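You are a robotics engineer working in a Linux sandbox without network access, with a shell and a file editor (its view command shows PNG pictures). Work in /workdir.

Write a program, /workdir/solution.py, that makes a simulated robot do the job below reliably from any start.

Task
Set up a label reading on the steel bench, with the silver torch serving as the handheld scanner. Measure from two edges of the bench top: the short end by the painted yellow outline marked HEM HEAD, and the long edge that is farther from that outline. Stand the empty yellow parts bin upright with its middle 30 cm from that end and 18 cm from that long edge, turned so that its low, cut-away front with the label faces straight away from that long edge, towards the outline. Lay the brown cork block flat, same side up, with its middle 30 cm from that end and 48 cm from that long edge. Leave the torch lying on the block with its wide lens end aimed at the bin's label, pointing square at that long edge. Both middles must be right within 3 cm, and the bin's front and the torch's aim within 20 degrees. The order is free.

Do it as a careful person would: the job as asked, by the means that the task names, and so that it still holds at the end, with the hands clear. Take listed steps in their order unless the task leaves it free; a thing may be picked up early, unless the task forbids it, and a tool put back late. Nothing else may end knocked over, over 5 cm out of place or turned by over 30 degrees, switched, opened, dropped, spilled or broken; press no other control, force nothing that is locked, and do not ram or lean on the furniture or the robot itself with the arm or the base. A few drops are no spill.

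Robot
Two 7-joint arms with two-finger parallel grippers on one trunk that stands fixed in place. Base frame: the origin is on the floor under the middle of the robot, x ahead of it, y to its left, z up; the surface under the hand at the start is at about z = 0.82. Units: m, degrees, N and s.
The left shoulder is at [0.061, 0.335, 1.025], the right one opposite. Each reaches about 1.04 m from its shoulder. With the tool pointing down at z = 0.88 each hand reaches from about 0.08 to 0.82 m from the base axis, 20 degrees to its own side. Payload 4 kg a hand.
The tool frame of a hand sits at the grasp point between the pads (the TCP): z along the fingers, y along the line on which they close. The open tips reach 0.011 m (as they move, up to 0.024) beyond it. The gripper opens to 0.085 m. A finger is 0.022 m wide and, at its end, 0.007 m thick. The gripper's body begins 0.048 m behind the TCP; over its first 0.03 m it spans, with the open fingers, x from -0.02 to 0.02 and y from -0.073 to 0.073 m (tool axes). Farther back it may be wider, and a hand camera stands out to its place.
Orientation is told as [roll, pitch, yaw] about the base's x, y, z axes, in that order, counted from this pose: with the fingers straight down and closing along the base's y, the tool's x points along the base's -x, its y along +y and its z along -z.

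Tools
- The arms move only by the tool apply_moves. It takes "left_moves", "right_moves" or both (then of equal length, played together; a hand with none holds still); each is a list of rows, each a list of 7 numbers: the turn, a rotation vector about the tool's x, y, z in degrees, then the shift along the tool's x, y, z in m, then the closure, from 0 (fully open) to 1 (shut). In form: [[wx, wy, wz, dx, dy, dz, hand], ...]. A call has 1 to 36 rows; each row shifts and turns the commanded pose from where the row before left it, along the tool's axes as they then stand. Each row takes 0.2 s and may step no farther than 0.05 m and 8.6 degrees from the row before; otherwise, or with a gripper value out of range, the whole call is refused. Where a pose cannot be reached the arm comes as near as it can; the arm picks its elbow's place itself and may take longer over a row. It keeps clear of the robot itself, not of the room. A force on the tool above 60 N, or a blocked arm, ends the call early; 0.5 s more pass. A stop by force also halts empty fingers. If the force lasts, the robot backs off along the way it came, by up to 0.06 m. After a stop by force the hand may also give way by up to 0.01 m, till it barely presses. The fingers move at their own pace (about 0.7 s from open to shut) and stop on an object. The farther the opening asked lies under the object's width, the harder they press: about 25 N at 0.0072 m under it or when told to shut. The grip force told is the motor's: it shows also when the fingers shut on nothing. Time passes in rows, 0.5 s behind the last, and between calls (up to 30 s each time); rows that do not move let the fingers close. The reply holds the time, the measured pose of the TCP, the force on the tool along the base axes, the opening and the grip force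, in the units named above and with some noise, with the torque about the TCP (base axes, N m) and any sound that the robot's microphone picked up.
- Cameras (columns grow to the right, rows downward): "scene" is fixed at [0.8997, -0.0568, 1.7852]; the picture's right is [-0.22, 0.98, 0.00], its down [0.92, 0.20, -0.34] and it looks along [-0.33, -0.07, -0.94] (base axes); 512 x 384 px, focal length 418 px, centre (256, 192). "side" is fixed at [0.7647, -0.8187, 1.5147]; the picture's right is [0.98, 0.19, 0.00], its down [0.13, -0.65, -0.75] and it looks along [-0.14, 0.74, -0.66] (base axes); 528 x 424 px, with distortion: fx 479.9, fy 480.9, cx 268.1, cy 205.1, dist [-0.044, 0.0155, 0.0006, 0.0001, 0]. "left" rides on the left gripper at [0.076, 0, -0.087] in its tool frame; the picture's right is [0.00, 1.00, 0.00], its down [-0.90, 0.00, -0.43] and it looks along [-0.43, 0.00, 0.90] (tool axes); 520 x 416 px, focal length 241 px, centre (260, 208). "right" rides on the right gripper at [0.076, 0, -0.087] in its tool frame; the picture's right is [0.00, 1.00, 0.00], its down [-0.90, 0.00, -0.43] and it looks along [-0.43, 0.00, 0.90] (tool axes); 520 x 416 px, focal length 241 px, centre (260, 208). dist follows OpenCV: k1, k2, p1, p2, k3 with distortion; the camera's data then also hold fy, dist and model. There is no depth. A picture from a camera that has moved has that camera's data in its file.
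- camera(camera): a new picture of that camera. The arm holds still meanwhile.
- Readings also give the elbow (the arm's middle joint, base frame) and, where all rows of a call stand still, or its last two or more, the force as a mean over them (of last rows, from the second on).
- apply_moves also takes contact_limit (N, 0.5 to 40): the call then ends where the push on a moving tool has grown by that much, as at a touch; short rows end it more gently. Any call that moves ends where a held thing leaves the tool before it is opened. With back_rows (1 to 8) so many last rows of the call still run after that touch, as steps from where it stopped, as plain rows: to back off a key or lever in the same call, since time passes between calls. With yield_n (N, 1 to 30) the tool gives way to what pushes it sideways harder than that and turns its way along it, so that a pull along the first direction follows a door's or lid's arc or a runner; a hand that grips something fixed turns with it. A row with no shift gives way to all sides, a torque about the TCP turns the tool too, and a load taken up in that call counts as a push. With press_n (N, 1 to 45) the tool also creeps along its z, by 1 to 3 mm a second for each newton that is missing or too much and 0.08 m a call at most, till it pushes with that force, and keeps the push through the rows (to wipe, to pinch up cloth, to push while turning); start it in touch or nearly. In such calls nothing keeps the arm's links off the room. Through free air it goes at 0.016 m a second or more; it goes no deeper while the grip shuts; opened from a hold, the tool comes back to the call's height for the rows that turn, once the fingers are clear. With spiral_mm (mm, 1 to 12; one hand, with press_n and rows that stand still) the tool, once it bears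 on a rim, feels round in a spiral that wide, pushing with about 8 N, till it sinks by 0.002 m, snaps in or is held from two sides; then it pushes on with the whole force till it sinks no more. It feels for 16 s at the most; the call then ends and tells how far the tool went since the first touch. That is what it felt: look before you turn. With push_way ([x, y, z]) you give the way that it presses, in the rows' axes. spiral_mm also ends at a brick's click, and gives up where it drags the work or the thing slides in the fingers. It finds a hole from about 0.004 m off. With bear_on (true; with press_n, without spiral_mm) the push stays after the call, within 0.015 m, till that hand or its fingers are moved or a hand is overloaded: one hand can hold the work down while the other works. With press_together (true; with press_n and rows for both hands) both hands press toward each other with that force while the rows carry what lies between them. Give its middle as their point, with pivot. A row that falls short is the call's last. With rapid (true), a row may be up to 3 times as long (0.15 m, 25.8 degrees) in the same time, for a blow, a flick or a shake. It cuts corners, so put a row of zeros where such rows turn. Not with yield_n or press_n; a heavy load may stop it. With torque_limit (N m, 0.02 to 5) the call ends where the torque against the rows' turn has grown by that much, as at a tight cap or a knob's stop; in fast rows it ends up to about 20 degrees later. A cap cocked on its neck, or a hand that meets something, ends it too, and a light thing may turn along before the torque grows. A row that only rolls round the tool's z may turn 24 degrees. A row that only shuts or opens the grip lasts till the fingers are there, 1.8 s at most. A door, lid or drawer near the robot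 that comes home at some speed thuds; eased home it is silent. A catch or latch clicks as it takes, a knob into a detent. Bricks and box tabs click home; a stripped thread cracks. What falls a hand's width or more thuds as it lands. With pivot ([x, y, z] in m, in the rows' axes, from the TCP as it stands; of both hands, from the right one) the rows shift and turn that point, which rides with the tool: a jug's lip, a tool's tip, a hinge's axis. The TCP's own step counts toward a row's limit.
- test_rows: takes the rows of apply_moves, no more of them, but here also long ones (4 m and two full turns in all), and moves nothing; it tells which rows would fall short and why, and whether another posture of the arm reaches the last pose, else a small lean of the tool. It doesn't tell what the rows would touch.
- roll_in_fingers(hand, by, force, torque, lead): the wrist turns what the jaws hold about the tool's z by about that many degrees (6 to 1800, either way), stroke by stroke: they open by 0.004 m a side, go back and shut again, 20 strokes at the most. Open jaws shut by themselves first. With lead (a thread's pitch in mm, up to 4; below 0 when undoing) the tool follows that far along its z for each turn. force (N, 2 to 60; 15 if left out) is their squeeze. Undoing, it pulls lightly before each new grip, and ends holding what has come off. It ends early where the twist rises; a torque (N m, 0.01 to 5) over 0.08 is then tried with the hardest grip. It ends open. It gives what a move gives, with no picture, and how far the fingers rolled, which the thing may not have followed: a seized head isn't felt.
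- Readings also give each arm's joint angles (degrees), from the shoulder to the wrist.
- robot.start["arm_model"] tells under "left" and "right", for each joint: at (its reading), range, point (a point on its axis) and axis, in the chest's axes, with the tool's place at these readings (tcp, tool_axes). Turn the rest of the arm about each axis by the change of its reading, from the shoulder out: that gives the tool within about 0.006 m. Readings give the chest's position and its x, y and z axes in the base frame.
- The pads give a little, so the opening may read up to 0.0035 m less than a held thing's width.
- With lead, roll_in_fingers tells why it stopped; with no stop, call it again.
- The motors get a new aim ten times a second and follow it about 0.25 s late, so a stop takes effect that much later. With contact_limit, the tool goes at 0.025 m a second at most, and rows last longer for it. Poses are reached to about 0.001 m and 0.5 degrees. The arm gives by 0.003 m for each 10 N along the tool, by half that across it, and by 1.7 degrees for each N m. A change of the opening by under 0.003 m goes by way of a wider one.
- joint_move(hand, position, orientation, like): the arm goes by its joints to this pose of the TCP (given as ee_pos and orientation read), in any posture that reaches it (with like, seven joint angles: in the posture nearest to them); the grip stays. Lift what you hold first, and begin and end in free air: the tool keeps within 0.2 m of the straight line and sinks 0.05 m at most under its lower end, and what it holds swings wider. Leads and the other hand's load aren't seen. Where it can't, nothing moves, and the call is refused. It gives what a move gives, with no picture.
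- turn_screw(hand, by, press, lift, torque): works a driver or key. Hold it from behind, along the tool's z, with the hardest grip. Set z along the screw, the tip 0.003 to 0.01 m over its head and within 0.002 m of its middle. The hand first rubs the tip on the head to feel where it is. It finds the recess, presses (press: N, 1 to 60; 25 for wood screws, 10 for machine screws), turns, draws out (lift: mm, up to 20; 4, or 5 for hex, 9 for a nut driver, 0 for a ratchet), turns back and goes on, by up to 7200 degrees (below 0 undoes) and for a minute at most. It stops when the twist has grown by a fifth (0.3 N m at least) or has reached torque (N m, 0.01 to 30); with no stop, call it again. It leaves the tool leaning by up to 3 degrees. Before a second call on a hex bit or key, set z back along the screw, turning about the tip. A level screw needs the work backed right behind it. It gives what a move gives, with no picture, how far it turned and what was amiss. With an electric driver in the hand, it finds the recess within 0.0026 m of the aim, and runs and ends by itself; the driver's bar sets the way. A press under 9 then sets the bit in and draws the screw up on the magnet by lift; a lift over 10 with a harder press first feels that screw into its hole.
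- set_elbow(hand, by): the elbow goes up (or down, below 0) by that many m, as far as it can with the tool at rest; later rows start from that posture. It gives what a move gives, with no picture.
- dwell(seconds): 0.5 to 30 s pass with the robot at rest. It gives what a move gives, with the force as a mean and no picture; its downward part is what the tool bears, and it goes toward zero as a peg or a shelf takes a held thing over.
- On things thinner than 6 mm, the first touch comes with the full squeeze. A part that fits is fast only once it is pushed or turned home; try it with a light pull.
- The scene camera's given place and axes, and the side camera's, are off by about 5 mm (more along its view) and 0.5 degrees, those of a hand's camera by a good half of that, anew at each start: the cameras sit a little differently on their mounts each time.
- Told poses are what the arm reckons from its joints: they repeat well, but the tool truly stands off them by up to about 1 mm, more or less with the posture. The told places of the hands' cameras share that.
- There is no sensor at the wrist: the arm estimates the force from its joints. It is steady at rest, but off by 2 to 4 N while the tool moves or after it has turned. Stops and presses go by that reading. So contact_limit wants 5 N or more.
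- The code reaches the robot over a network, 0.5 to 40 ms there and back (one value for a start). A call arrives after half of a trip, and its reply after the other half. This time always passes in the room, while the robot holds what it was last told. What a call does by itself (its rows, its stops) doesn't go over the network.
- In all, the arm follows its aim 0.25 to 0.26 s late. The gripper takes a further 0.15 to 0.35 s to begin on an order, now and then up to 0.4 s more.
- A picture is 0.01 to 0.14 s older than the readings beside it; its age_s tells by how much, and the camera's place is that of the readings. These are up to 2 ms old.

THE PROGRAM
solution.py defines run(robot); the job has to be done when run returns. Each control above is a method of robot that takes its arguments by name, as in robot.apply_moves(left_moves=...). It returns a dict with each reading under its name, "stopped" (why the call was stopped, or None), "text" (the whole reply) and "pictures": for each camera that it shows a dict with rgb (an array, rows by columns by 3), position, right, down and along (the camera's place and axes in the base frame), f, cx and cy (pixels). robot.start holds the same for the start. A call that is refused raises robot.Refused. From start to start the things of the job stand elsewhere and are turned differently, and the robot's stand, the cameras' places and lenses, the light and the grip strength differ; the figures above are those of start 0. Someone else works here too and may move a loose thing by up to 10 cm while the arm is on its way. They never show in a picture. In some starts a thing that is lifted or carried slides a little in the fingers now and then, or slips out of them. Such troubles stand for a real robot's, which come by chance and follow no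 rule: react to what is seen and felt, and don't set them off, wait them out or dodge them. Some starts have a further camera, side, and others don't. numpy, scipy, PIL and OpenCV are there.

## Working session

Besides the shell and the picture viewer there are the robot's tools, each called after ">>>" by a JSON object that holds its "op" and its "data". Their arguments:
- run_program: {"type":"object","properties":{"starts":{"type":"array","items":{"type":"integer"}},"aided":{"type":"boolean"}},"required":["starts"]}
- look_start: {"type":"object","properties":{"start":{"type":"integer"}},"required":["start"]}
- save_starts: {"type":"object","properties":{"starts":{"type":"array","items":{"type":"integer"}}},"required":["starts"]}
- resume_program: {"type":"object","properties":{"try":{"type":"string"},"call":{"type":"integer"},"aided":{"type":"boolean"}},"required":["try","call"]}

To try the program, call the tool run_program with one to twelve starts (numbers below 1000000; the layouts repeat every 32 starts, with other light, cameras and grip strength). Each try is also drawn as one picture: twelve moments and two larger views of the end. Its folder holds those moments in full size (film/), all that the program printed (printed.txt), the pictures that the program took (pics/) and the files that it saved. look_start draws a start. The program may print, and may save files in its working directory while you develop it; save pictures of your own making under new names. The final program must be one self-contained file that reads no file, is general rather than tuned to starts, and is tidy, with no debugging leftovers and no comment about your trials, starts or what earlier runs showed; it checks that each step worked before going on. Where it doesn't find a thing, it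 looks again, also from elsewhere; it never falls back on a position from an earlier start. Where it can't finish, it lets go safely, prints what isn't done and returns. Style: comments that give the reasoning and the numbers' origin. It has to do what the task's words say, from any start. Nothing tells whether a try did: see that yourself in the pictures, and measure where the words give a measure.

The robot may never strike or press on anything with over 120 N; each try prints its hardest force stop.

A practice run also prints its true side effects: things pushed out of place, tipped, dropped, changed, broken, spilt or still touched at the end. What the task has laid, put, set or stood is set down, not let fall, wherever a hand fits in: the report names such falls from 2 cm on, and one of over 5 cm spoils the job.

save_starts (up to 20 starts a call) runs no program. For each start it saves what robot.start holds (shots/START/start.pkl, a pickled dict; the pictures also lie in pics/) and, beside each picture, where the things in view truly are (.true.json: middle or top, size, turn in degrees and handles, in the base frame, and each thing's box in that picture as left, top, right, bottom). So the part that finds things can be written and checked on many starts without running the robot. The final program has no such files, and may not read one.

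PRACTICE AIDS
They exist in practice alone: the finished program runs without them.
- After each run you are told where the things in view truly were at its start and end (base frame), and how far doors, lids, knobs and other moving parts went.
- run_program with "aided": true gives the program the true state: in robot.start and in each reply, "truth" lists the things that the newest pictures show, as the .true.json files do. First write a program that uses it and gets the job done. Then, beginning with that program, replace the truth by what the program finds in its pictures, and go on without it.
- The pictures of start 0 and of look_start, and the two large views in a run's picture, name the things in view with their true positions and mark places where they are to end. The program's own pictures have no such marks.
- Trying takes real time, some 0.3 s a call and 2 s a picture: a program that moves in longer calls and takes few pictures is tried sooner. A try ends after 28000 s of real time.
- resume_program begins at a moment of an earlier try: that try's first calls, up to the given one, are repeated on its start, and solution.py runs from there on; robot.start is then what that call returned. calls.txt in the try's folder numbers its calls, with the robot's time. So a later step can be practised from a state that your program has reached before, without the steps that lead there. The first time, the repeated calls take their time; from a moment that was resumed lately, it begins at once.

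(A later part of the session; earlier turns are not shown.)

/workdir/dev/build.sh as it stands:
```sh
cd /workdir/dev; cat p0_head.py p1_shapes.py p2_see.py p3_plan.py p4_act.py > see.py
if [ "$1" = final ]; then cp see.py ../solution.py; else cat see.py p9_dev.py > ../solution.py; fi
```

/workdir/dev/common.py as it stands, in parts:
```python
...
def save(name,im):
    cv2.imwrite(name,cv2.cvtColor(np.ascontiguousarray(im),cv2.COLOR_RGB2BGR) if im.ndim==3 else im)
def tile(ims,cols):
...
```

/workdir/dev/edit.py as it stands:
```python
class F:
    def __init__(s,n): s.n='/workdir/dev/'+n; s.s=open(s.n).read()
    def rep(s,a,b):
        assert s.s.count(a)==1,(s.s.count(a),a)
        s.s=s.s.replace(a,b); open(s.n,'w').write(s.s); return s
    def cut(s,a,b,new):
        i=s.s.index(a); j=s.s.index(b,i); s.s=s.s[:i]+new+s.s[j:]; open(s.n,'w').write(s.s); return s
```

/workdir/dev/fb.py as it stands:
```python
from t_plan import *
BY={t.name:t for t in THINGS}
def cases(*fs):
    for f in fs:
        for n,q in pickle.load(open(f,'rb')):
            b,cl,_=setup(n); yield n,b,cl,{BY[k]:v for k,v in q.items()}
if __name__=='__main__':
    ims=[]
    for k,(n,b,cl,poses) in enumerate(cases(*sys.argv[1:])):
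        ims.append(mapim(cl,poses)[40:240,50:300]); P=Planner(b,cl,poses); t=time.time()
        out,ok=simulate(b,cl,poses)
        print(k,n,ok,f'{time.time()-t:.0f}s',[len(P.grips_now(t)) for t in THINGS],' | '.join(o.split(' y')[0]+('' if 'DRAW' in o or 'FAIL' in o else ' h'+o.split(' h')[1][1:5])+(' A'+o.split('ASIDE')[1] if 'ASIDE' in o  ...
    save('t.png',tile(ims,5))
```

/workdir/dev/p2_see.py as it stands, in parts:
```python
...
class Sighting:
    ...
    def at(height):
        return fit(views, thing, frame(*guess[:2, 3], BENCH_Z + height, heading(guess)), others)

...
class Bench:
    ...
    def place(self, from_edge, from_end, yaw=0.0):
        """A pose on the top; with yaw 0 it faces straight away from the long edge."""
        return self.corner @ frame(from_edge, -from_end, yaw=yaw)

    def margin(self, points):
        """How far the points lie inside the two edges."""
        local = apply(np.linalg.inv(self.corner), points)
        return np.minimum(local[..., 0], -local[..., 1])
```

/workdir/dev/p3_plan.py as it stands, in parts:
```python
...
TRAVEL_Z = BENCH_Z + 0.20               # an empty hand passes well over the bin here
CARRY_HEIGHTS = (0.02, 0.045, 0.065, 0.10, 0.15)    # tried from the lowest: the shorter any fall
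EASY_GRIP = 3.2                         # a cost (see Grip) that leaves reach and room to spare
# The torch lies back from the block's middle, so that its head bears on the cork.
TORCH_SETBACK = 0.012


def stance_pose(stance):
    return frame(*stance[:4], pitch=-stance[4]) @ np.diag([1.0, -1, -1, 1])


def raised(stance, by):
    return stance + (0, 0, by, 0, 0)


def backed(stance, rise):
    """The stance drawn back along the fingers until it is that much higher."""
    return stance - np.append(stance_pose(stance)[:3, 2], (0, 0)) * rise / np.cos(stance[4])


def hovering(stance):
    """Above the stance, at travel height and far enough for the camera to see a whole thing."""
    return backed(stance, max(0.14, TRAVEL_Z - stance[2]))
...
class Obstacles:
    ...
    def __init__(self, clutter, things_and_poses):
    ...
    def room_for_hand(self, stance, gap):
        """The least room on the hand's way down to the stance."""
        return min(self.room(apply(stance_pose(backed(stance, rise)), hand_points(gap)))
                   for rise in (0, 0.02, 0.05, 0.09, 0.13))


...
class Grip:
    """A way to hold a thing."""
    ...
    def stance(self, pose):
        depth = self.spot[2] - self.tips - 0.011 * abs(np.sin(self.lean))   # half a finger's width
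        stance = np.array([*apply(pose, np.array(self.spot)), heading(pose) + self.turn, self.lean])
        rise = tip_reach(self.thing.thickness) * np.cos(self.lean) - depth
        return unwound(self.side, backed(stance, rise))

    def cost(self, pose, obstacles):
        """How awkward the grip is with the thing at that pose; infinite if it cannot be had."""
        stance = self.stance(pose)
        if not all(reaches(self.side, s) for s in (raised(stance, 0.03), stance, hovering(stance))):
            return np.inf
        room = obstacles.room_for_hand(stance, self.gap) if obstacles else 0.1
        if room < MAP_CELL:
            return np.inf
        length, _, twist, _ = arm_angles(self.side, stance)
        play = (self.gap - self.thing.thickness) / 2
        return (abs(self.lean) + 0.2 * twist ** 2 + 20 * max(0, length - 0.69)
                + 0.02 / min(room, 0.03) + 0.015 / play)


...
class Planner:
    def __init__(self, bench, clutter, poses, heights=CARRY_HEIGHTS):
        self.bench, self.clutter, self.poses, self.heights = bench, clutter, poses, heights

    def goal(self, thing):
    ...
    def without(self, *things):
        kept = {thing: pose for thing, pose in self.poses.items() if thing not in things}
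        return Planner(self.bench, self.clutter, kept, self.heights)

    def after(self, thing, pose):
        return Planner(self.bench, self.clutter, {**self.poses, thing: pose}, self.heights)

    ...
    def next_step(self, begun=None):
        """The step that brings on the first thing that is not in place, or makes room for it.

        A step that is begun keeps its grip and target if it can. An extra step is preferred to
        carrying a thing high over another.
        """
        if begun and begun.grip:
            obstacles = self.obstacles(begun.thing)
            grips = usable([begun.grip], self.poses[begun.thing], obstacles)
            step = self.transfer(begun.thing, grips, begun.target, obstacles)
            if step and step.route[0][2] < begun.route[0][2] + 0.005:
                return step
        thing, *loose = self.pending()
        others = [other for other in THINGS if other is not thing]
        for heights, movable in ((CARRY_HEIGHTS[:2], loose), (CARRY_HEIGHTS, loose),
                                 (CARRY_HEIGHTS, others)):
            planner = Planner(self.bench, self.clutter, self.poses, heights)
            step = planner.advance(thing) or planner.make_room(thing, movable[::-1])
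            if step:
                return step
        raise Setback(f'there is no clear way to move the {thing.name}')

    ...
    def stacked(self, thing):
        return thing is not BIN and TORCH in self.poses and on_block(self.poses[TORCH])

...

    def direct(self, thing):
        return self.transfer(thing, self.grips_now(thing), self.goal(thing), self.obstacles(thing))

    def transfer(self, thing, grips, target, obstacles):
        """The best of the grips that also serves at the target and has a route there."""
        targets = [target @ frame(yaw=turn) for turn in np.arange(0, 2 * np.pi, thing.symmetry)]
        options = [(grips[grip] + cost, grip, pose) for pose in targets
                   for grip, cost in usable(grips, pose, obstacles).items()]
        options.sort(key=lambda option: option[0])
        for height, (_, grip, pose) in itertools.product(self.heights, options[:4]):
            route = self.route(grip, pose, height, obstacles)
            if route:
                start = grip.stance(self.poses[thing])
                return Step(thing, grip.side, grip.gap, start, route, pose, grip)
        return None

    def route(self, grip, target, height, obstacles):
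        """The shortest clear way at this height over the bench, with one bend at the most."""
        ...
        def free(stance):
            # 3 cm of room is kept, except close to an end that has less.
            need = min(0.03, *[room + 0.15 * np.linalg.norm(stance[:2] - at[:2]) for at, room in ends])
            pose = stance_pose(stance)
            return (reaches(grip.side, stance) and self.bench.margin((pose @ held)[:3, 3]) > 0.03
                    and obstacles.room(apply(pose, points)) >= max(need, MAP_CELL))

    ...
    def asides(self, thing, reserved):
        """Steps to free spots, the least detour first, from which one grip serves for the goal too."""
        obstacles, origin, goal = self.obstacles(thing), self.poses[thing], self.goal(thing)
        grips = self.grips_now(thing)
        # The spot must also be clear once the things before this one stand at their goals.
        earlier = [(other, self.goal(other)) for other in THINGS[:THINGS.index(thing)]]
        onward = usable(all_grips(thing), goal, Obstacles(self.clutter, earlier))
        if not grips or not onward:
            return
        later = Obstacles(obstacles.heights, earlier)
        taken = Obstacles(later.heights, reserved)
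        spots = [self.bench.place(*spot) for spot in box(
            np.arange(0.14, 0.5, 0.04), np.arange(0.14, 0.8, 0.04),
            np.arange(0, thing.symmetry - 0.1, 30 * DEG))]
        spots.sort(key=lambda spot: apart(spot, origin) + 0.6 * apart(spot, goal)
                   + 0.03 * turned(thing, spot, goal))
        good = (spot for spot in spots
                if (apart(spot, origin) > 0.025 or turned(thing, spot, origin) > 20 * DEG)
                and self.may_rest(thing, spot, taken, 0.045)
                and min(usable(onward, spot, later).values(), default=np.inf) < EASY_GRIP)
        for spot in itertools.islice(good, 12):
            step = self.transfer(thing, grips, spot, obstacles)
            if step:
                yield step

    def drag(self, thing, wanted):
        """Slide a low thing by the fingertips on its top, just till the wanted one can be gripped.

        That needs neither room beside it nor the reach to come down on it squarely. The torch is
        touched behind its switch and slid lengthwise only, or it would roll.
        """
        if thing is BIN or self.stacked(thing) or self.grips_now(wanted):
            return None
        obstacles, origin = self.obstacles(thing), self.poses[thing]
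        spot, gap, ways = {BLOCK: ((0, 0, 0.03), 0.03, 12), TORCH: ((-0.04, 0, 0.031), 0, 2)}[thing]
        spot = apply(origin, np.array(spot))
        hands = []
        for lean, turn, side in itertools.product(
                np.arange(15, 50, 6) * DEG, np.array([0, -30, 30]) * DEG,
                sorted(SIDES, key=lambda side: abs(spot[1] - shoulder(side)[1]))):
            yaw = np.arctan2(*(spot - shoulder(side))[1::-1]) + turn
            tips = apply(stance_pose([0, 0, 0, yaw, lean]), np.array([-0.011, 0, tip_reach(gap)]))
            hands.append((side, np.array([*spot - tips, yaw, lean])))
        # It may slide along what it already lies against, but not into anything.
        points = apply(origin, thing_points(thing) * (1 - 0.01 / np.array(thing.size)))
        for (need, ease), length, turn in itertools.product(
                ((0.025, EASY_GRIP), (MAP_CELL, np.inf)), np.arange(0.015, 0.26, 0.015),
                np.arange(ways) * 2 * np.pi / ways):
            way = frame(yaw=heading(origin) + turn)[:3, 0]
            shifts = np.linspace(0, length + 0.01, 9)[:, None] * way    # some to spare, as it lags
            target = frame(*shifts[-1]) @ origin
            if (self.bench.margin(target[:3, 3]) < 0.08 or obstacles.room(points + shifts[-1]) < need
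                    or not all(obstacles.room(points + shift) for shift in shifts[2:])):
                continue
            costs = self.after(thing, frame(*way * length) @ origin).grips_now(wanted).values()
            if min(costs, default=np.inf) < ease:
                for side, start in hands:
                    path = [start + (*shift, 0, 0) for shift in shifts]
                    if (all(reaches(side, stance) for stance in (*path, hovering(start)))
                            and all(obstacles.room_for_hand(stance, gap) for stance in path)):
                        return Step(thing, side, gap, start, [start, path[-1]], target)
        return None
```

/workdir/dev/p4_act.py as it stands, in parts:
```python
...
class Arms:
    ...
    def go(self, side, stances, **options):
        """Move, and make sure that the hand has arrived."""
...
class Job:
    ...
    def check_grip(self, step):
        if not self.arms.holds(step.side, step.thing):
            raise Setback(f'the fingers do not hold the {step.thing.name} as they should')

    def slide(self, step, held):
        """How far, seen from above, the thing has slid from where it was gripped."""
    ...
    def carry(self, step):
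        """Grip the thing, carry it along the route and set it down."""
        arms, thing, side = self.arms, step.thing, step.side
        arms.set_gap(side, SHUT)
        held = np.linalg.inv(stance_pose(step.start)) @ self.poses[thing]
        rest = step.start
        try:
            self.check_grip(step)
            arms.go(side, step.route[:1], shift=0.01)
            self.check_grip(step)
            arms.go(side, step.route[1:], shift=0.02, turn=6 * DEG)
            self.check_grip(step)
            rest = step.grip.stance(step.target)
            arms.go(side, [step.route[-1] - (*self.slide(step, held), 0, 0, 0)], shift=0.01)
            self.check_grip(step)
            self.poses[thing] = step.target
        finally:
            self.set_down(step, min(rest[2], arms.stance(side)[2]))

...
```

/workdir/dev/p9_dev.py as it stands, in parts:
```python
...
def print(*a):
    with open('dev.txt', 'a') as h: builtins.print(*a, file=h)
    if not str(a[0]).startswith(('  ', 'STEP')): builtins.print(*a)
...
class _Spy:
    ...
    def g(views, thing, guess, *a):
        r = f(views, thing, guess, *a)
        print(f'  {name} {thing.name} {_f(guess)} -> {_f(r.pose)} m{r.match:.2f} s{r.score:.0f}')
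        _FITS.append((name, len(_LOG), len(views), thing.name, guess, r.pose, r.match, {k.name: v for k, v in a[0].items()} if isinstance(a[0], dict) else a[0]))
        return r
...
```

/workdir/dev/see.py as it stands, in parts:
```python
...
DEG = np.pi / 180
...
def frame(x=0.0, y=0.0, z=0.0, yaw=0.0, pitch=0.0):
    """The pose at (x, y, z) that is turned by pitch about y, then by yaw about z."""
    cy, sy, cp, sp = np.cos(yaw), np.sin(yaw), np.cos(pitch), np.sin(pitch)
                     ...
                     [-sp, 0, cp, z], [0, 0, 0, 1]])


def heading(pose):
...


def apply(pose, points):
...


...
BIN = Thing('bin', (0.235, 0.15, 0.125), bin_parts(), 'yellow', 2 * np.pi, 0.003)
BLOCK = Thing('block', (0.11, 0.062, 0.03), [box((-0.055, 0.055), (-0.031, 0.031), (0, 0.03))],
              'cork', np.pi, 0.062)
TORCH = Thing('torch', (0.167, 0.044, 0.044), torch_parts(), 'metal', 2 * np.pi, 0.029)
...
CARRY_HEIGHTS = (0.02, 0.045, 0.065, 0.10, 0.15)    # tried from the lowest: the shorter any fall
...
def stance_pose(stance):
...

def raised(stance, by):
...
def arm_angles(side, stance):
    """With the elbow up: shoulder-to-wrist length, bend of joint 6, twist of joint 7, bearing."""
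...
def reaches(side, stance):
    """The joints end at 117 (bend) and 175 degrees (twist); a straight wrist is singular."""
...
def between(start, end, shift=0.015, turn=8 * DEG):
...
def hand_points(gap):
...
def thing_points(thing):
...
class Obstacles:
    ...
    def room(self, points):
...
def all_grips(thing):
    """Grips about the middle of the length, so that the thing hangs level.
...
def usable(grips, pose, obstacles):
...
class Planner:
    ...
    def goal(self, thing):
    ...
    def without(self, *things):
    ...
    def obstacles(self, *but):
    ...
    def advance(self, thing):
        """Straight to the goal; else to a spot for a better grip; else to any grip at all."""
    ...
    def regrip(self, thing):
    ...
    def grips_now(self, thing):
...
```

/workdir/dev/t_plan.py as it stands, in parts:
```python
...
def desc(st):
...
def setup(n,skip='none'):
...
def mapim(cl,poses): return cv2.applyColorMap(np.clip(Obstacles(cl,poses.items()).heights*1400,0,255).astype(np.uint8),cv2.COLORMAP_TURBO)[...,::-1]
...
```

View /workdir/dev/t.png

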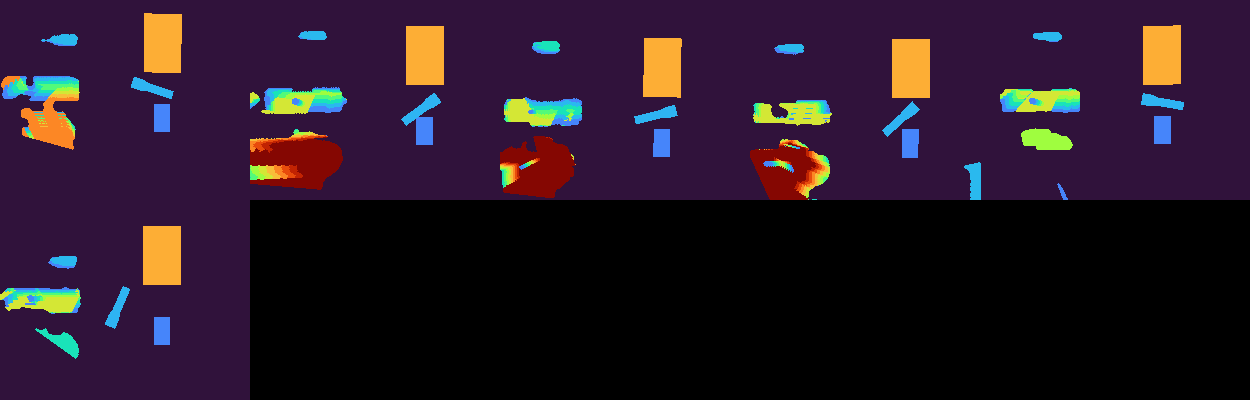

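```bash
cd /workdir/dev; export OMP_NUM_THREADS=1 OPENBLAS_NUM_THREADS=1; cat > t5.py <<'EOF'
from fb import *
C=list(cases('bad_move.pkl'))+list(cases('bad_near1.pkl'))[:1]
for n,b,cl,poses in C:
    P=Planner(b,cl,poses); ob=P.obstacles(TORCH)
    print(poses[TORCH][:2,3],heading(poses[TORCH])/DEG)
    f=lambda G:[f'{g.side[0]} t{g.turn/DEG:.0f} l{g.lean/DEG:.0f} {c:.1f}' for g,c in G.items() if g.gap<0.05]
    print('now',f(P.grips_now(TORCH))); print('goal',f(usable(all_grips(TORCH),P.goal(TORCH),ob)))
    tr=Planner.transfer
    def spy(s,th,g,t,o):
        r=tr(s,th,g,t,o); print('  tr',t[:2,3],round(heading(t)/DEG),len(usable(g,t,o)),bool(r)); return r
    Planner.transfer=spy
    print(P.regrip(TORCH)); Planner.transfer=tr
EOF
python3 t5.py
```

```text
[ 0.69 -0.18] -23.373382098941235
now ['l t0 l18 3.5', 'l t0 l25 4.0', 'l t0 l31 7.5', 'r t0 l0 2.6', 'r t0 l10 2.8', 'r t0 l18 3.4', 'r t0 l25 4.3', 'r t0 l31 7.9', 'r t180 l0 3.8', 'r t180 l-10 4.0']
goal ['l t180 l31 3.2', 'l t180 l37 3.3', 'r t180 l25 3.5', 'r t180 l31 3.2', 'r t180 l37 3.3']
  tr [ 0.68 -0.16] 180 0 False
  tr [ 0.72 -0.16] 180 0 False
  tr [ 0.68 -0.16] -150 0 False
  tr [ 0.72 -0.12] 180 0 False
  tr [ 0.72 -0.16] -150 0 False
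  tr [ 0.72 -0.16] 150 0 False
  tr [ 0.68 -0.2 ] 180 0 False
  tr [ 0.68 -0.16] -120 0 False
  tr [ 0.72 -0.12] 150 0 False
  tr [ 0.76 -0.12] 180 0 False
  tr [ 0.72 -0.2 ] 180 0 False
  tr [ 0.76 -0.16] 180 0 False
None
[ 0.61 -0.04] -108.71081655466256
now ['l t0 l18 7.7', 'l t0 l25 5.4', 'l t0 l31 4.7', 'l t0 l37 5.7', 'l t180 l-18 7.7']
goal ['l t180 l18 3.2', 'l t180 l25 3.1', 'l t180 l31 3.2', 'l t180 l37 3.4', 'r t180 l18 3.2', 'r t180 l25 3.1', 'r t180 l31 3.2', 'r t180 l37 3.4']
  tr [ 0.67 -0.12] 180 0 False
  tr [ 0.67 -0.12] 149 0 False
  tr [ 0.71 -0.12] 180 0 False
  tr [ 0.67 -0.16] 180 0 False
  tr [ 0.63 -0.16] 180 0 False
  tr [ 0.71 -0.16] 180 0 False
  tr [0.67 0.12] 180 0 False
  tr [ 0.67 -0.16] -151 0 False
  tr [ 0.67 -0.16] 149 0 False
  tr [ 0.63 -0.16] -151 0 False
  tr [ 0.59 -0.16] 180 0 False
  tr [0.71 0.12] 180 0 False
None
```

```bash
cd /workdir/dev; export OMP_NUM_THREADS=1 OPENBLAS_NUM_THREADS=1; cat > e.py <<'EOF'
from edit import F
f=F('p3_plan.py')
f.rep("""                and min(usable(onward, spot, later).values(), default=np.inf) < EASY_GRIP)
""","""                and any(grip.cost(spot, later) < EASY_GRIP for grip in onward)
                and any(grip.cost(spot, obstacles) < np.inf for grip in grips))
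""")
f.rep("""        room = obstacles.room_for_hand(stance, self.gap) if obstacles else 0.1
""","""        room = obstacles.room_for_hand(stance, self.gap)
""")
f=F('p4_act.py')
f.rep("""            rest = step.grip.stance(step.target)
            arms.go(side, [step.route[-1] - (*self.slide(step, held), 0, 0, 0)], shift=0.01)
            self.check_grip(step)
            self.poses[thing] = step.target
""","""            self.poses[thing], rest = step.target, step.grip.stance(step.target)
            arms.go(side, [step.route[-1] - (*self.slide(step, held), 0, 0, 0)], shift=0.01)
            self.check_grip(step)
""")
EOF
python3 e.py; grep -n "usable(" p3_plan.py; sh build.sh; time python3 fb.py bad_near1.pkl bad_move.pkl
```

```text
206:def usable(grips, pose, obstacles):
271:            grips = usable([begun.grip], self.poses[begun.thing], obstacles)
336:        return usable(all_grips(thing), self.poses[thing], self.obstacles(thing))
345:                   for grip, cost in usable(grips, pose, obstacles).items()]
390:        onward = usable(all_grips(thing), goal, Obstacles(self.clutter, earlier))
0 11 True 1s [43, 16, 10] torch:l l25 h.020 A[ 0.67 -0.16] | torch:r l18 h.045
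1 14 False 12s [38, 0, 0] DRAW torch r lean15 [-0.03  0.04] | DRAW torch l lean15 [ 0.01 -0.02] | DRAW torch l lean15 [-0.01  0.02] | DRAW torch l lean15 [ 0.01 -0.02] | DRAW torch l lean15 [-0.01  0.02] | DRAW torch l lean15 [ 0.01 -0.02]
2 29 True 4s [34, 8, 0] DRAW torch r lean15 [ 0.01 -0.05] | torch:l l31 h.045 A[0.81 0.12] | torch:l l37 h.045
3 0 True 3s [33, 8, 0] DRAW torch r lean15 [ 0.03 -0.03] | torch:l l31 h.045 A[0.81 0.11] | torch:l l37 h.045
4 25 True 1s [36, 16, 10] torch:l l-18 h.020 A[0.68 0.16] | torch:r l31 h.045
5 2 True 1s [36, 14, 20] torch:r l0 h.020 A[ 0.68 -0.2 ] | torch:l l31 h.045
real	0m34.358s
user	0m32.781s
sys	0m1.531s
```

```bash
cd /workdir/dev; export OMP_NUM_THREADS=1 OPENBLAS_NUM_THREADS=1; cat > e.py <<'EOF'
from edit import F
f=F('p3_plan.py')
f.rep("""            costs = self.after(thing, frame(*way * length) @ origin).grips_now(wanted).values()
            if min(costs, default=np.inf) < ease:
""","""            if all(min(self.after(thing, end).grips_now(wanted).values(), default=np.inf) < ease
                   for end in (frame(*way * length) @ origin, target)):
""")
EOF
python3 e.py; sh build.sh; python3 fb.py bad_near1.pkl | cut -c1-150; (python3 fz.py near 11 150 > a.txt 2>&1 & python3 fz.py move 12 200 > b.txt 2>&1; wait); cat a.txt b.txt
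```

```text
0 11 True 1s [43, 16, 10] torch:l l25 h.020 A[ 0.67 -0.16] | torch:r l18 h.045
1 14 True 12s [38, 0, 0] DRAW block l lean27 [0.06 0.  ] | torch:l l25 h.020 A[ 0.72 -0.07] | block:l l31 h.020 | torch:l l25 h.045
2 29 True 4s [34, 8, 0] DRAW torch r lean15 [ 0.01 -0.05] | torch:l l31 h.045 A[0.81 0.12] | torch:l l37 h.045
3 0 True 3s [33, 8, 0] DRAW torch r lean15 [ 0.03 -0.03] | torch:l l31 h.045 A[0.81 0.11] | torch:l l37 h.045
4 25 True 1s [36, 16, 10] torch:l l-18 h.020 A[0.68 0.16] | torch:r l31 h.045
failed 0 of 150 [ 0 78 55 10  6  1] 180 s
Traceback (most recent call last):
  File "/workdir/dev/fz.py", line 19, in <module>
    st=Planner(b,cl,poses).next_step()
  File "/workdir/dev/see.py", line 850, in next_step
    raise Setback(f'there is no clear way to move the {thing.name}')
see.Setback: there is no clear way to move the block
```

```bash
cd /workdir/dev; export OMP_NUM_THREADS=1 OPENBLAS_NUM_THREADS=1; (python3 t_plan.py side $(seq 0 31) > b.txt 2>&1 & python3 t_plan.py none $(seq 0 31) > a.txt 2>&1; wait); for f in a b; do echo == $f; sed -E 's/ y-?[0-9]+>-?[0-9]+//g; s/ g0\.(050|085|060)//g; s/h0\./h/g' $f.txt | cut -c1-170; done
```

```text
== a
0 5.2s bin:l l25 h020 | DRAW block r lean15 [-0.06  0.04] | block:r l0 h020 ASIDE[ 0.69 -0.17] | block:r l31 h020 | torch:r l0 h020 ASIDE[ 0.65 -0.25] | torch:r l37 h045
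1 0.6s bin:l l0 h020 | block:r l18 h020 | torch:l l31 h045
2 2.1s bin:l l10 h020 | DRAW block r lean15 [-0.02  0.01] | block:r l25 h020 | torch:r l10 h020 ASIDE[ 0.6 -0.2] | torch:r l25 h045
3 0.6s bin:l l10 h020 | block:r l25 h020 | torch:l l31 h045
4 2.0s bin:l l0 h020 | DRAW block r lean15 [-0.02  0.01] | block:r l25 h020 | torch:r l10 h020 ASIDE[ 0.52 -0.32] | torch:r l25 h045
5 26.4s bin:l l10 h020 | FAIL there is no clear way to move the block
6 17.2s bin:l l18 h020 | torch:r l0 h020 ASIDE[ 0.57 -0.26] | DRAW block r lean15 [-0.11  0.07] | block:r l25 h020 | torch:r l31 h045
7 2.7s bin:l l10 h020 | DRAW block r lean15 [-0.05  0.03] | block:r l25 h020 | torch:r l31 h045
8 0.7s bin:r l0 h020 | block:r l18 h020 | torch:l l31 h045
9 2.1s torch:l l0 h020 ASIDE[ 0.44 -0.12] | block:r l10 h020 ASIDE[ 0.72 -0.08] | bin:l l0 h020 | block:l l18 h020 | torch:l l25 h045
10 4.5s bin:l l10 h020 | DRAW block r lean15 [-0.07 -0.04] | block:r l25 h020 | torch:r l0 h020 ASIDE[ 0.61 -0.29] | torch:r l31 h045
11 1.2s bin:l l0 h020 | DRAW block r lean15 [-0.01  0.02] | block:r l25 h020 | torch:l l18 h045
12 1.9s bin:r l0 h020 | DRAW block r lean15 [-0.02  0.01] | block:r l25 h020 | torch:r l0 h020 ASIDE[ 0.53 -0.25] | torch:r l31 h045
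13 3.9s bin:l l10 h020 | DRAW block r lean15 [-0.11  0.07] | block:r l25 h020 | torch:r l0 h020 ASIDE[ 0.57 -0.25] | torch:r l31 h045
14 1.2s bin:l l0 h020 | block:r l0 h020 ASIDE[ 0.68 -0.15] | block:l l25 h020 | torch:r l31 h045
15 0.8s bin:l l10 h020 | block:r l25 h020 | torch:r l31 h045
16 4.2s bin:l l10 h020 | DRAW block r lean15 [-0.1   0.06] | block:r l31 h020 | torch:r l37 h045
17 0.8s bin:l l0 h020 | block:r l25 h020 | torch:l l25 h045
18 1.6s bin:l l0 h020 | block:r l18 h020 | torch:r l0 h020 ASIDE[ 0.52 -0.2 ] | torch:l l37 h045
19 0.7s bin:l l0 h020 | block:r l31 h020 | torch:r l31 h045
20 3.7s bin:l l10 h020 | block:r l0 h020 ASIDE[ 0.69 -0.15] | block:l l31 h045 | torch:r l0 h020 ASIDE[ 0.52 -0.23] | torch:l l37 h045
21 1.5s torch:r l0 h020 ASIDE[ 0.39 -0.11] | bin:l l0 h020 | block:r l18 h020 | torch:l l18 h045
22 3.1s bin:l l10 h020 | DRAW block r lean15 [-0.07  0.  ] | block:r l25 h020 | torch:l l31 h045
23 1.4s torch:r l0 h020 ASIDE[ 0.52 -0.16] | bin:l l0 h020 | block:r l25 h020 | torch:l l31 h045
24 1.4s bin:l l0 h020 | block:r l18 h020 | torch:r l0 h020 ASIDE[ 0.39 -0.29] | torch:l l25 h045
25 2.0s block:r l0 h020 ASIDE[ 0.64 -0.16] | bin:l l0 h020 | block:r l25 h020 | torch:r l0 h020 ASIDE[ 0.44 -0.24] | torch:l l31 h045
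26 9.1s torch:r l0 h020 ASIDE[ 0.61 -0.26] | bin:l l10 h020 | DRAW block r lean15 [-0.06  0.1 ] | block:r l31 h020 | torch:r l31 h045
27 1.5s torch:r l0 h020 ASIDE[ 0.48 -0.16] | bin:l l10 h020 | block:r l25 h020 | torch:l l25 h045
28 0.7s bin:l l10 h020 | block:r l25 h020 | torch:r l31 h045
29 31.1s torch:r l0 h020 ASIDE[ 0.65 -0.2 ] | bin:l l10 h020 | DRAW block r lean21 [-0.15  0.09] | DRAW torch r lean33 [-0.09  0.05] | torch:r l-10 h020 ASIDE[ 0.53 -0.2 
30 0.8s bin:l l10 h020 | block:r l25 h020 | torch:l l31 h045
31 2.1s bin:l l0 h020 | block:l l25 h020 g0.076 | torch:r l-10 h045 ASIDE[ 0.47 -0.19] | torch:l l18 h045
== b
0 72.0s bin:l l25 h020 | DRAW block r lean15 [-0.06  0.04] | block:r l0 h020 ASIDE[ 0.69 -0.17] | block:r l31 h020 | bin:r l0 h020 ASIDE[0.53 0.03] | bin:r l0 h020 | bin:
1 0.8s bin:l l0 h020 | block:r l18 h020 | torch:l l31 h045
2 2.4s bin:l l10 h020 | DRAW block r lean15 [-0.02  0.01] | block:r l25 h020 | torch:r l10 h020 ASIDE[ 0.6  -0.21] | torch:r l25 h045
3 0.6s bin:l l10 h020 | block:r l25 h020 | torch:l l31 h045
4 2.2s bin:l l0 h020 | DRAW block r lean15 [-0.02  0.01] | block:r l25 h020 | torch:r l10 h020 ASIDE[ 0.52 -0.33] | torch:r l25 h045
5 26.0s bin:l l10 h020 | FAIL there is no clear way to move the block
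6 17.2s bin:l l18 h020 | torch:r l18 h020 ASIDE[ 0.57 -0.26] | DRAW block r lean15 [-0.11  0.07] | block:r l25 h020 | torch:r l31 h045
7 2.5s bin:l l10 h020 | DRAW block r lean15 [-0.05  0.03] | block:r l25 h020 | torch:r l31 h045
8 0.8s bin:r l0 h020 | block:r l18 h020 | torch:l l31 h045
9 2.2s torch:l l0 h020 ASIDE[ 0.44 -0.11] | block:r l10 h020 ASIDE[ 0.72 -0.08] | bin:l l0 h020 | block:l l18 h020 | torch:l l25 h045
10 4.0s bin:l l10 h020 | DRAW block r lean15 [-0.07 -0.04] | block:r l25 h020 | torch:r l0 h020 ASIDE[ 0.61 -0.29] | torch:r l31 h045
11 1.3s bin:l l0 h020 | DRAW block r lean15 [-0.01  0.02] | block:r l25 h020 | torch:l l25 h045
12 2.1s bin:r l0 h020 | DRAW block r lean15 [-0.02  0.01] | block:r l25 h020 | torch:r l0 h020 ASIDE[ 0.53 -0.25] | torch:r l31 h045
13 5.1s bin:l l10 h020 | DRAW block r lean15 [-0.11  0.07] | block:r l25 h020 | torch:r l0 h020 ASIDE[ 0.57 -0.25] | torch:r l31 h045
14 1.2s bin:l l0 h020 | block:r l0 h020 ASIDE[ 0.68 -0.15] | block:l l25 h020 | torch:r l31 h045
15 2.0s bin:l l10 h020 | block:r l25 h020 | torch:r l0 h020 ASIDE[ 0.49 -0.37] | torch:r l31 h045
16 4.1s bin:l l10 h020 | DRAW block r lean15 [-0.1   0.06] | block:r l31 h020 | torch:r l37 h045
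17 0.8s bin:l l0 h020 | block:r l25 h020 | torch:l l25 h045
18 2.1s bin:l l0 h020 | block:r l25 h020 | torch:r l0 h020 ASIDE[ 0.52 -0.2 ] | torch:l l37 h045
19 0.6s bin:l l0 h020 | block:r l31 h020 | torch:r l31 h045
20 4.3s bin:l l10 h020 | block:r l0 h020 ASIDE[ 0.69 -0.15] | block:l l31 h045 | torch:r l0 h020 ASIDE[ 0.52 -0.23] | torch:l l37 h045
21 1.4s torch:r l0 h020 ASIDE[ 0.39 -0.11] | bin:l l0 h020 | block:r l18 h020 | torch:l l18 h045
22 3.1s bin:l l10 h020 | DRAW block r lean15 [-0.07  0.  ] | block:r l25 h020 | torch:l l31 h045
23 1.2s torch:r l0 h020 ASIDE[ 0.52 -0.16] | bin:l l0 h020 | block:r l18 h020 | torch:l l31 h045
24 1.8s bin:l l0 h020 | block:r l18 h020 | torch:r l0 h020 ASIDE[ 0.39 -0.28] | torch:l l25 h045
25 2.2s block:r l0 h020 ASIDE[ 0.64 -0.16] | bin:l l0 h020 | block:r l25 h020 | torch:r l0 h020 ASIDE[ 0.44 -0.24] | torch:l l31 h045
26 9.2s torch:r l0 h020 ASIDE[ 0.61 -0.27] | bin:l l10 h020 | DRAW block r lean15 [-0.06  0.1 ] | block:r l25 h020 | torch:r l31 h045
27 1.5s torch:r l0 h020 ASIDE[ 0.48 -0.16] | bin:l l10 h020 | block:r l25 h020 | torch:l l25 h045
28 0.7s bin:l l10 h020 | block:r l25 h020 | torch:r l31 h045
29 25.3s torch:r l0 h020 ASIDE[ 0.65 -0.21] | bin:l l10 h020 | DRAW block r lean21 [-0.15  0.09] | DRAW torch r lean33 [-0.09  0.05] | block:r l31 h020 g0.076 | torch:r l
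30 0.8s bin:l l10 h020 | block:r l25 h020 | torch:l l31 h045
31 2.0s bin:l l0 h020 | block:l l25 h020 g0.076 | torch:r l-10 h045 ASIDE[ 0.46 -0.19] | torch:l l18 h045
```

```bash
cd /workdir/dev; export OMP_NUM_THREADS=1 OPENBLAS_NUM_THREADS=1; python3 sh.py 008_start5; cat > t5.py <<'EOF'
from fb import *
ims=[]
f=lambda G:[f'{g.side[0]} t{g.turn/DEG:.0f} l{g.lean/DEG:.0f} g{g.gap:.3f} {c:.1f}' for g,c in G.items()]
for n,sk in ((5,'none'),(0,'side'),(29,'none')):
    b,cl,poses=setup(n,sk); P=Planner(b,cl,poses); poses[BIN]=P.goal(BIN)
    ims.append(cv2.resize(np.ascontiguousarray(mapim(cl,poses)[60:240,50:260]),None,fx=2,fy=2,interpolation=0))
    print(n,b.corner[:2,3],heading(b.corner)/DEG,'torch',f(P.grips_now(TORCH)),'block',f(P.grips_now(BLOCK)))
    Q=P.after(BLOCK,P.goal(BLOCK)); print('  goal',f(usable(all_grips(TORCH),Q.goal(TORCH),Q.obstacles(TORCH))))
    w=P.without(TORCH).advance(BLOCK); print('  wish',w and desc(w))
save('t.png',tile(ims,3))
EOF
python3 t5.py
```

```text
1 STEP bin left  lean10 yaw-40 h0.020 to (0.533 0.002 0.820 y0.0 p-0.0) bench (0.353 0.302 0.820 y0.0 p-0.0)
2 STEP block right  lean18 yaw90 h0.020 to (0.773 -0.198 0.820 y0.0 p-0.0)
Looking again: the block does not lie still.
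3 STEP block right  lean10 yaw90 h0.020 to (0.773 -0.198 0.820 y0.0 p-0.0)
4 STEP block right  lean31 yaw85 h0.020 to (0.833 0.002 0.820 y0.0 p-0.0)
5 STEP torch right  lean0 yaw11 h0.020 to (0.573 -0.238 0.820 y150.0 p-0.0)
6 STEP torch left  lean37 yaw-29 h0.045 to (0.851 -0.002 0.850 y180.0 p-0.0)
The bin, the block and the torch are in place.

5 [0.35 0.3 ] 0.0 torch ['l t0 l31 g0.060 2.7', 'l t0 l31 g0.045 3.6', 'l t0 l37 g0.060 2.8', 'l t0 l37 g0.045 3.7', 'r t0 l0 g0.060 1.6', 'r t0 l0 g0.045 2.5', 'r t0 l10 g0.060 1.8', 'r t0 l10 g0.045 2.7', 'r t0 l-10 g0.060 1.8', 'r t0 l-10 g0.045 2.7', 'r t0 l18 g0.060 1.9', 'r t0 l18 g0.045 2.9'] block ['r t180 l18 g0.085 3.8']
  goal ['l t180 l37 g0.060 2.6', 'l t180 l37 g0.045 3.5', 'r t180 l37 g0.060 2.5', 'r t180 l37 g0.045 3.4']
  wish None
0 [0.36 0.29] -0.5 torch ['r t0 l0 g0.060 2.7', 'r t0 l0 g0.045 3.2', 'r t0 l10 g0.060 2.8', 'r t0 l10 g0.045 3.5', 'r t0 l-10 g0.060 2.7', 'r t0 l-10 g0.045 3.4', 'r t0 l18 g0.060 3.1', 'r t0 l18 g0.045 3.8', 'r t0 l-18 g0.060 2.8', 'r t0 l-18 g0.045 3.7', 'r t0 l25 g0.060 3.3', 'r t0 l25 g0.045 4.0', 'r t0 l31 g0.060 3.4', 'r t0 l31 g0.045 4.2', 'r t0 l37 g0.060 3.6', 'r t0 l37 g0.045 4.4', 'r t180 l0 g0.060 2.7', 'r t180 l0 g0.045 3.2', 'r t180 l10 g0.060 3.0', 'r t180 l10 g0.045 3.7', 'r t180 l-10 g0.060 2.5', 'r t180 l-10 g0.045 3.2', 'r t180 l18 g0.060 3.3', 'r t180 l18 g0.045 4.2', 'r t180 l-18 g0.060 2.6', 'r t180 l-18 g0.045 3.3', 'r t180 l25 g0.060 3.5', 'r t180 l25 g0.045 4.4', 'r t180 l31 g0.060 4.1', 'r t180 l31 g0.045 4.8', 'r t180 l37 g0.060 4.9', 'r t180 l37 g0.045 5.8'] block []
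  goal ['l t180 l37 g0.060 2.7', 'l t180 l37 g0.045 3.6', 'r t180 l37 g0.060 2.5', 'r t180 l37 g0.045 3.4']
  wish DRAW block r lean15 [-0.06  0.04]
29 [0.35 0.3 ] -0.5 torch [] block []
  goal ['l t180 l37 g0.060 2.6', 'l t180 l37 g0.045 3.5', 'r t180 l37 g0.060 2.5', 'r t180 l37 g0.045 3.4']
  wish DRAW block r lean21 [-0.16  0.  ]
```

View /workdir/dev/t.png

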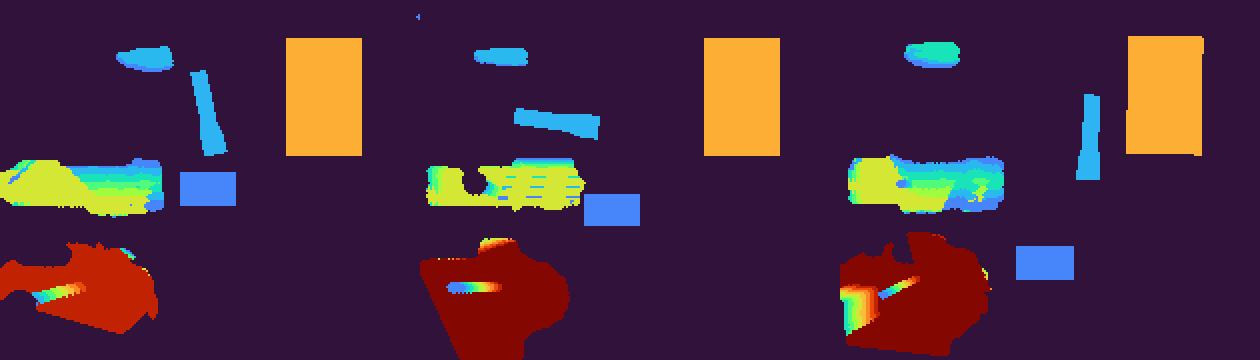

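```bash
cd /workdir/dev; export OMP_NUM_THREADS=1 OPENBLAS_NUM_THREADS=1; cat > t5.py <<'EOF'
from fb import *
import see
f=lambda G:[f'{g.side[0]} t{g.turn/DEG:.0f} l{g.lean/DEG:.0f} g{g.gap:.3f} {c:.1f}' for g,c in G.items()]
tr=Planner.transfer
def spy(s,th,g,t,o):
    r=tr(s,th,g,t,o); print('  tr',s.poses[th][:2,3],t[:2,3],round(heading(t)/DEG),len(g),len(usable(g,t,o)),bool(r)); return r
Planner.transfer=spy
b,cl,poses=setup(0,'side'); P=Planner(b,cl,poses); poses[BIN]=P.goal(BIN); poses[BLOCK]=P.goal(BLOCK)
print(P.regrip(TORCH))
for g in usable(all_grips(TORCH),P.goal(TORCH),P.obstacles(TORCH)): print(g.side,g.lean/DEG,arm_angles(g.side,g.stance(P.goal(TORCH))))
b,cl,poses=setup(5,'none'); P=Planner(b,cl,poses); poses[BIN]=P.goal(BIN)
print(P.regrip(BLOCK))
for g in P.grips_now(BLOCK): print([(P.obstacles(BLOCK).room(apply(stance_pose(raised(g.stance(poses[BLOCK]),h)),hand_points(.062))),arm_angles('right',raised(g.stance(poses[BLOCK]),h))[0]) for h in CARRY_HEIGHTS])
EOF
python3 t5.py
```

```text
  tr [ 0.58 -0.38] [ 0.57 -0.29] 180 32 8 True
  tr [ 0.57 -0.29] [ 0.84 -0.01] 180 10 2 False
  tr [ 0.58 -0.38] [ 0.65 -0.25] 180 32 8 True
  tr [ 0.65 -0.25] [ 0.84 -0.01] 180 10 2 False
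  tr [ 0.58 -0.38] [ 0.61 -0.25] 180 32 8 True
  tr [ 0.61 -0.25] [ 0.84 -0.01] 180 12 2 False
  tr [ 0.58 -0.38] [ 0.57 -0.25] 180 32 8 True
  tr [ 0.57 -0.25] [ 0.84 -0.01] 180 14 2 False
None
left 37.0 (np.float64(0.7048341216657067), np.float64(0.840424985211756), np.float64(0.6843076606192355), np.float64(-0.5084769034964617))
left 37.0 (np.float64(0.7048341216657067), np.float64(0.840424985211756), np.float64(0.6843076606192355), np.float64(-0.5084769034964617))
right 37.0 (np.float64(0.695965836159544), np.float64(0.7966414465481699), np.float64(-0.7005419992105139), np.float64(0.48458456211924494))
right 37.0 (np.float64(0.695965836159544), np.float64(0.7966414465481699), np.float64(-0.7005419992105139), np.float64(0.48458456211924494))
None
[(np.float32(0.024), np.float64(0.669949831183692)), (np.float32(0.024787601), np.float64(0.6754646725075308)), (np.float32(0.0895752), np.float64(0.6805059307660917)), (0.1, np.float64(0.6906344679434503)), (0.1, np.float64(0.7078597765919673))]
```

```bash
cd /workdir/dev; export OMP_NUM_THREADS=1 OPENBLAS_NUM_THREADS=1; cat > t5.py <<'EOF'
from fb import *
b,cl,poses=setup(0,'side'); P=Planner(b,cl,poses); poses[BIN]=P.goal(BIN); poses[BLOCK]=P.goal(BLOCK)
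poses[TORCH]=frame(.65,-.25,.82,np.pi); ob=P.obstacles(TORCH)
for g in usable(P.grips_now(TORCH),P.goal(TORCH),ob):
  for h in CARRY_HEIGHTS[1:]:
    s=raised(g.stance(poses[TORCH]),h); e=raised(g.stance(P.goal(TORCH)),h-.03)
    held = np.linalg.inv(stance_pose(g.stance(poses[TORCH]))) @ poses[TORCH]
    print(g.side,h,s,e,[(int(reaches(g.side,x)),round(1000*ob.room(apply(stance_pose(x),hand_points(.03)))),round(1000*ob.room(apply(stance_pose(x)@held,thing_points(TORCH))))) for x in between(s,e)[::3]], P.route(g,P.goal(TORCH),h,ob) is not None)
  break
EOF
python3 t5.py
```

```text
(no output)
```

```bash
cd /workdir/dev; export OMP_NUM_THREADS=1 OPENBLAS_NUM_THREADS=1; sed -i 's/for g in usable(P.grips_now(TORCH),P.goal(TORCH),ob):/for g in list(usable(all_grips(TORCH),P.goal(TORCH),ob))[::-1]:/' t5.py; python3 t5.py
```

```text
right 0.045 [ 0.66 -0.25  0.9   0.    0.65] [ 0.86 -0.01  0.9  -0.01  0.65] [(0, 43, 56), (0, 57, 92), (1, 30, 76), (1, 28, 45), (1, 24, 34), (1, 48, 56), (1, 76, 84), (1, 100, 100)] False
right 0.065 [ 0.66 -0.25  0.92  0.    0.65] [ 0.86 -0.01  0.92 -0.01  0.65] [(0, 48, 56), (0, 66, 92), (1, 48, 76), (1, 29, 45), (1, 32, 34), (1, 60, 56), (1, 88, 84), (1, 100, 100)] False
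right 0.1 [ 0.66 -0.25  0.95  0.    0.65] [ 0.86 -0.01  0.95 -0.01  0.65] [(0, 57, 60), (1, 82, 92), (1, 91, 76), (1, 91, 45), (1, 100, 34), (1, 100, 56), (1, 100, 84), (1, 100, 100)] False
right 0.15 [ 0.66 -0.25  1.    0.    0.65] [ 0.86 -0.01  1.   -0.01  0.65] [(1, 100, 100), (1, 100, 100), (1, 100, 100), (1, 100, 100), (1, 100, 100), (1, 100, 100), (1, 100, 100), (0, 100, 100)] False
```

```bash
cd /workdir/dev; export OMP_NUM_THREADS=1 OPENBLAS_NUM_THREADS=1; cat > e.py <<'EOF'
from edit import F
f=F('p3_plan.py')
f.cut("CARRY_HEIGHTS = (0.02","# The torch lies back","")
f.rep("""TORCH_SETBACK = 0.012

""",'''TORCH_SETBACK = 0.012


@dataclass
class Margins:
    """What a plan keeps in reserve. The map that it goes by is good to about 0.01."""
    heights: tuple          # at which a thing may be carried; the lower, the shorter any fall
    on_the_way: float       # room beside the hand and what it carries
    aside: float            # room round a thing that is set down for a while
    dragged: float          # room round a thing after a drag
    grip_cost: float        # the most that its next grip may cost (see Grip.cost)


# 0.045 takes the torch over the block, 0.065 over a torch, 0.15 anything over the bin.
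AMPLE = Margins((0.02, 0.045), 0.03, 0.045, 0.025, 3.2)
TIGHT = Margins((0.02, 0.045, 0.065, 0.10, 0.15), 0.018, 0.025, 0.004, np.inf)

''')
f.rep("""    def __init__(self, bench, clutter, poses, heights=CARRY_HEIGHTS):
        self.bench, self.clutter, self.poses, self.heights = bench, clutter, poses, heights
""","""    def __init__(self, bench, clutter, poses, margins=AMPLE):
        self.bench, self.clutter, self.poses, self.margins = bench, clutter, poses, margins
""")
f.rep("kept, self.heights)","kept, self.margins)")
f.rep("thing: pose}, self.heights)","thing: pose}, self.margins)")
f.rep("""An extra step is preferred to
        carrying a thing high over another.""","""An extra step is preferred to
        tight margins, and those to moving a thing that is already in place.""")
f.cut("        for heights, movable in","            step = planner.advance(thing) or","""        for margins, movable in ((AMPLE, loose), (TIGHT, loose), (TIGHT, others)):
            planner = Planner(self.bench, self.clutter, self.poses, margins)
""")
f.rep("itertools.product(self.heights, options[:4])","itertools.product(self.margins.heights, options[:4])")
f.rep("""            # 3 cm of room is kept, except close to an end that has less.
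            need = min(0.03, *[room + 0.15 * np.linalg.norm(stance[:2] - at[:2]) for at, room in ends])
""","""            # The full room cannot be asked for close to an end that has less.
            need = min(self.margins.on_the_way,
                       *[room + 0.15 * np.linalg.norm(stance[:2] - at[:2]) for at, room in ends])
""")
f.rep("taken, 0.045)","taken, self.margins.aside)")
f.rep("grip.cost(spot, later) < EASY_GRIP","grip.cost(spot, later) < self.margins.grip_cost")
f.rep("""    def direct(self, thing):""","""    def least_cost(self, thing):
        return min(self.grips_now(thing).values(), default=np.inf)

    def direct(self, thing):""")
f.rep("""        if thing is BIN or self.stacked(thing) or self.grips_now(wanted):
            return None
""","""        if thing is BIN or self.stacked(thing) or self.least_cost(wanted) < AMPLE.grip_cost:
            return None
        aim = min(self.margins.grip_cost, 0.9 * self.least_cost(wanted))
""")
f.cut("        for (need, ease), length, turn in","            way = frame(","""        for length, turn in itertools.product(np.arange(0.015, 0.26, 0.015),
                                              np.arange(ways) * 2 * np.pi / ways):
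""")
f.rep("""            if (self.bench.margin(target[:3, 3]) < 0.08 or obstacles.room(points + shifts[-1]) < need
""","""            if (self.bench.margin(target[:3, 3]) < 0.08
                    or obstacles.room(points + shifts[-1]) < self.margins.dragged
""")
f.rep("""            if all(min(self.after(thing, end).grips_now(wanted).values(), default=np.inf) < ease
""","""            if all(self.after(thing, end).least_cost(wanted) < aim
""")
EOF
python3 e.py; grep -n "EASY_GRIP\|CARRY_H\|self.heights" p*.py; sh build.sh; cat > cmp.sh <<'EOF'
cp a.txt a0.txt; cp b.txt b0.txt
(python3 t_plan.py side $(seq 0 31) > b.txt 2>&1 & python3 t_plan.py none $(seq 0 31) > a.txt 2>&1; wait)
n() { sed -E 's/ [0-9.]+s / /; s/ y-?[0-9]+>-?[0-9]+//g; s/ g0\.(050|085|060)//g; s/h0\./h/g; s/ h020//g' $1; }
for f in a b; do echo == $f; n ${f}0.txt > /tmp/x; n $f.txt | grep -vxFf /tmp/x | cut -c1-200; done; awk '$2+0>8{printf "%s:%s ",$1,$2}' a.txt b.txt
EOF
bash cmp.sh
```

```text
p3_plan.py:151:        self.heights = clutter.copy()
p3_plan.py:154:            self.heights = np.maximum(self.heights, top * footprint(thing, pose))
p3_plan.py:156:            cv2.distanceTransform((self.heights <= level + 1e-4).astype(np.uint8), cv2.DIST_L2, 5)
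== a
5 bin:l l10 | DRAW block r lean15 [0.  0.1] | block:r l31 | torch:r l0 ASIDE[ 0.57 -0.2 ] | torch:l l37 h045
26 torch:r l0 ASIDE[ 0.61 -0.26] | bin:l l10 | torch:r l10 ASIDE[ 0.57 -0.26] | DRAW block r lean15 [-0.07  0.04] | block:r l25 | torch:r l31 h045
29 torch:r l0 ASIDE[ 0.65 -0.2 ] | bin:l l10 | torch:r l0 ASIDE[ 0.53 -0.2 ] | DRAW block r lean21 [-0.16  0.  ] | torch:r l0 ASIDE[ 0.49 -0.2 ] | block:r l0 ASIDE[ 0.69 -0.2 ] | block:r l31 | torch:r
== b
0 bin:l l25 | DRAW block r lean15 [-0.06  0.04] | block:r l0 ASIDE[ 0.69 -0.17] | block:r l31 | torch:r l25 g0.045 ASIDE[ 0.61 -0.33] | DRAW torch r lean15 [-0.03 -0.02] | torch:r l37 h045
5 bin:l l10 | DRAW block r lean15 [0.  0.1] | block:r l31 | torch:r l0 ASIDE[ 0.57 -0.2 ] | torch:l l37 h045
26 torch:r l0 ASIDE[ 0.61 -0.27] | bin:l l10 | torch:r l10 ASIDE[ 0.57 -0.27] | DRAW block r lean15 [-0.07  0.04] | block:r l25 | torch:r l31 h045
29 torch:r l0 ASIDE[ 0.65 -0.21] | bin:l l10 | torch:r l0 ASIDE[ 0.53 -0.21] | DRAW block r lean21 [-0.15  0.09] | block:r l31 | torch:r l0 ASIDE[ 0.53 -0.21] | torch:l l37 h045
6:11.3s 26:9.9s 29:21.5s 0:11.9s 6:12.0s 26:10.4s 29:15.6s 
```

```bash
cd /workdir/dev; export OMP_NUM_THREADS=1 OPENBLAS_NUM_THREADS=1; (timeout 560 python3 fz.py near 21 150 > n.txt 2>&1 & timeout 560 python3 fz.py move 12 100 > m.txt 2>&1; wait); cat n.txt m.txt
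```

```text
failed 0 of 150 [ 0 76 56  9  9] 166 s
failed 0 of 100 [ 0 14 22 30 18 14  1  0  0  1] 390 s
```

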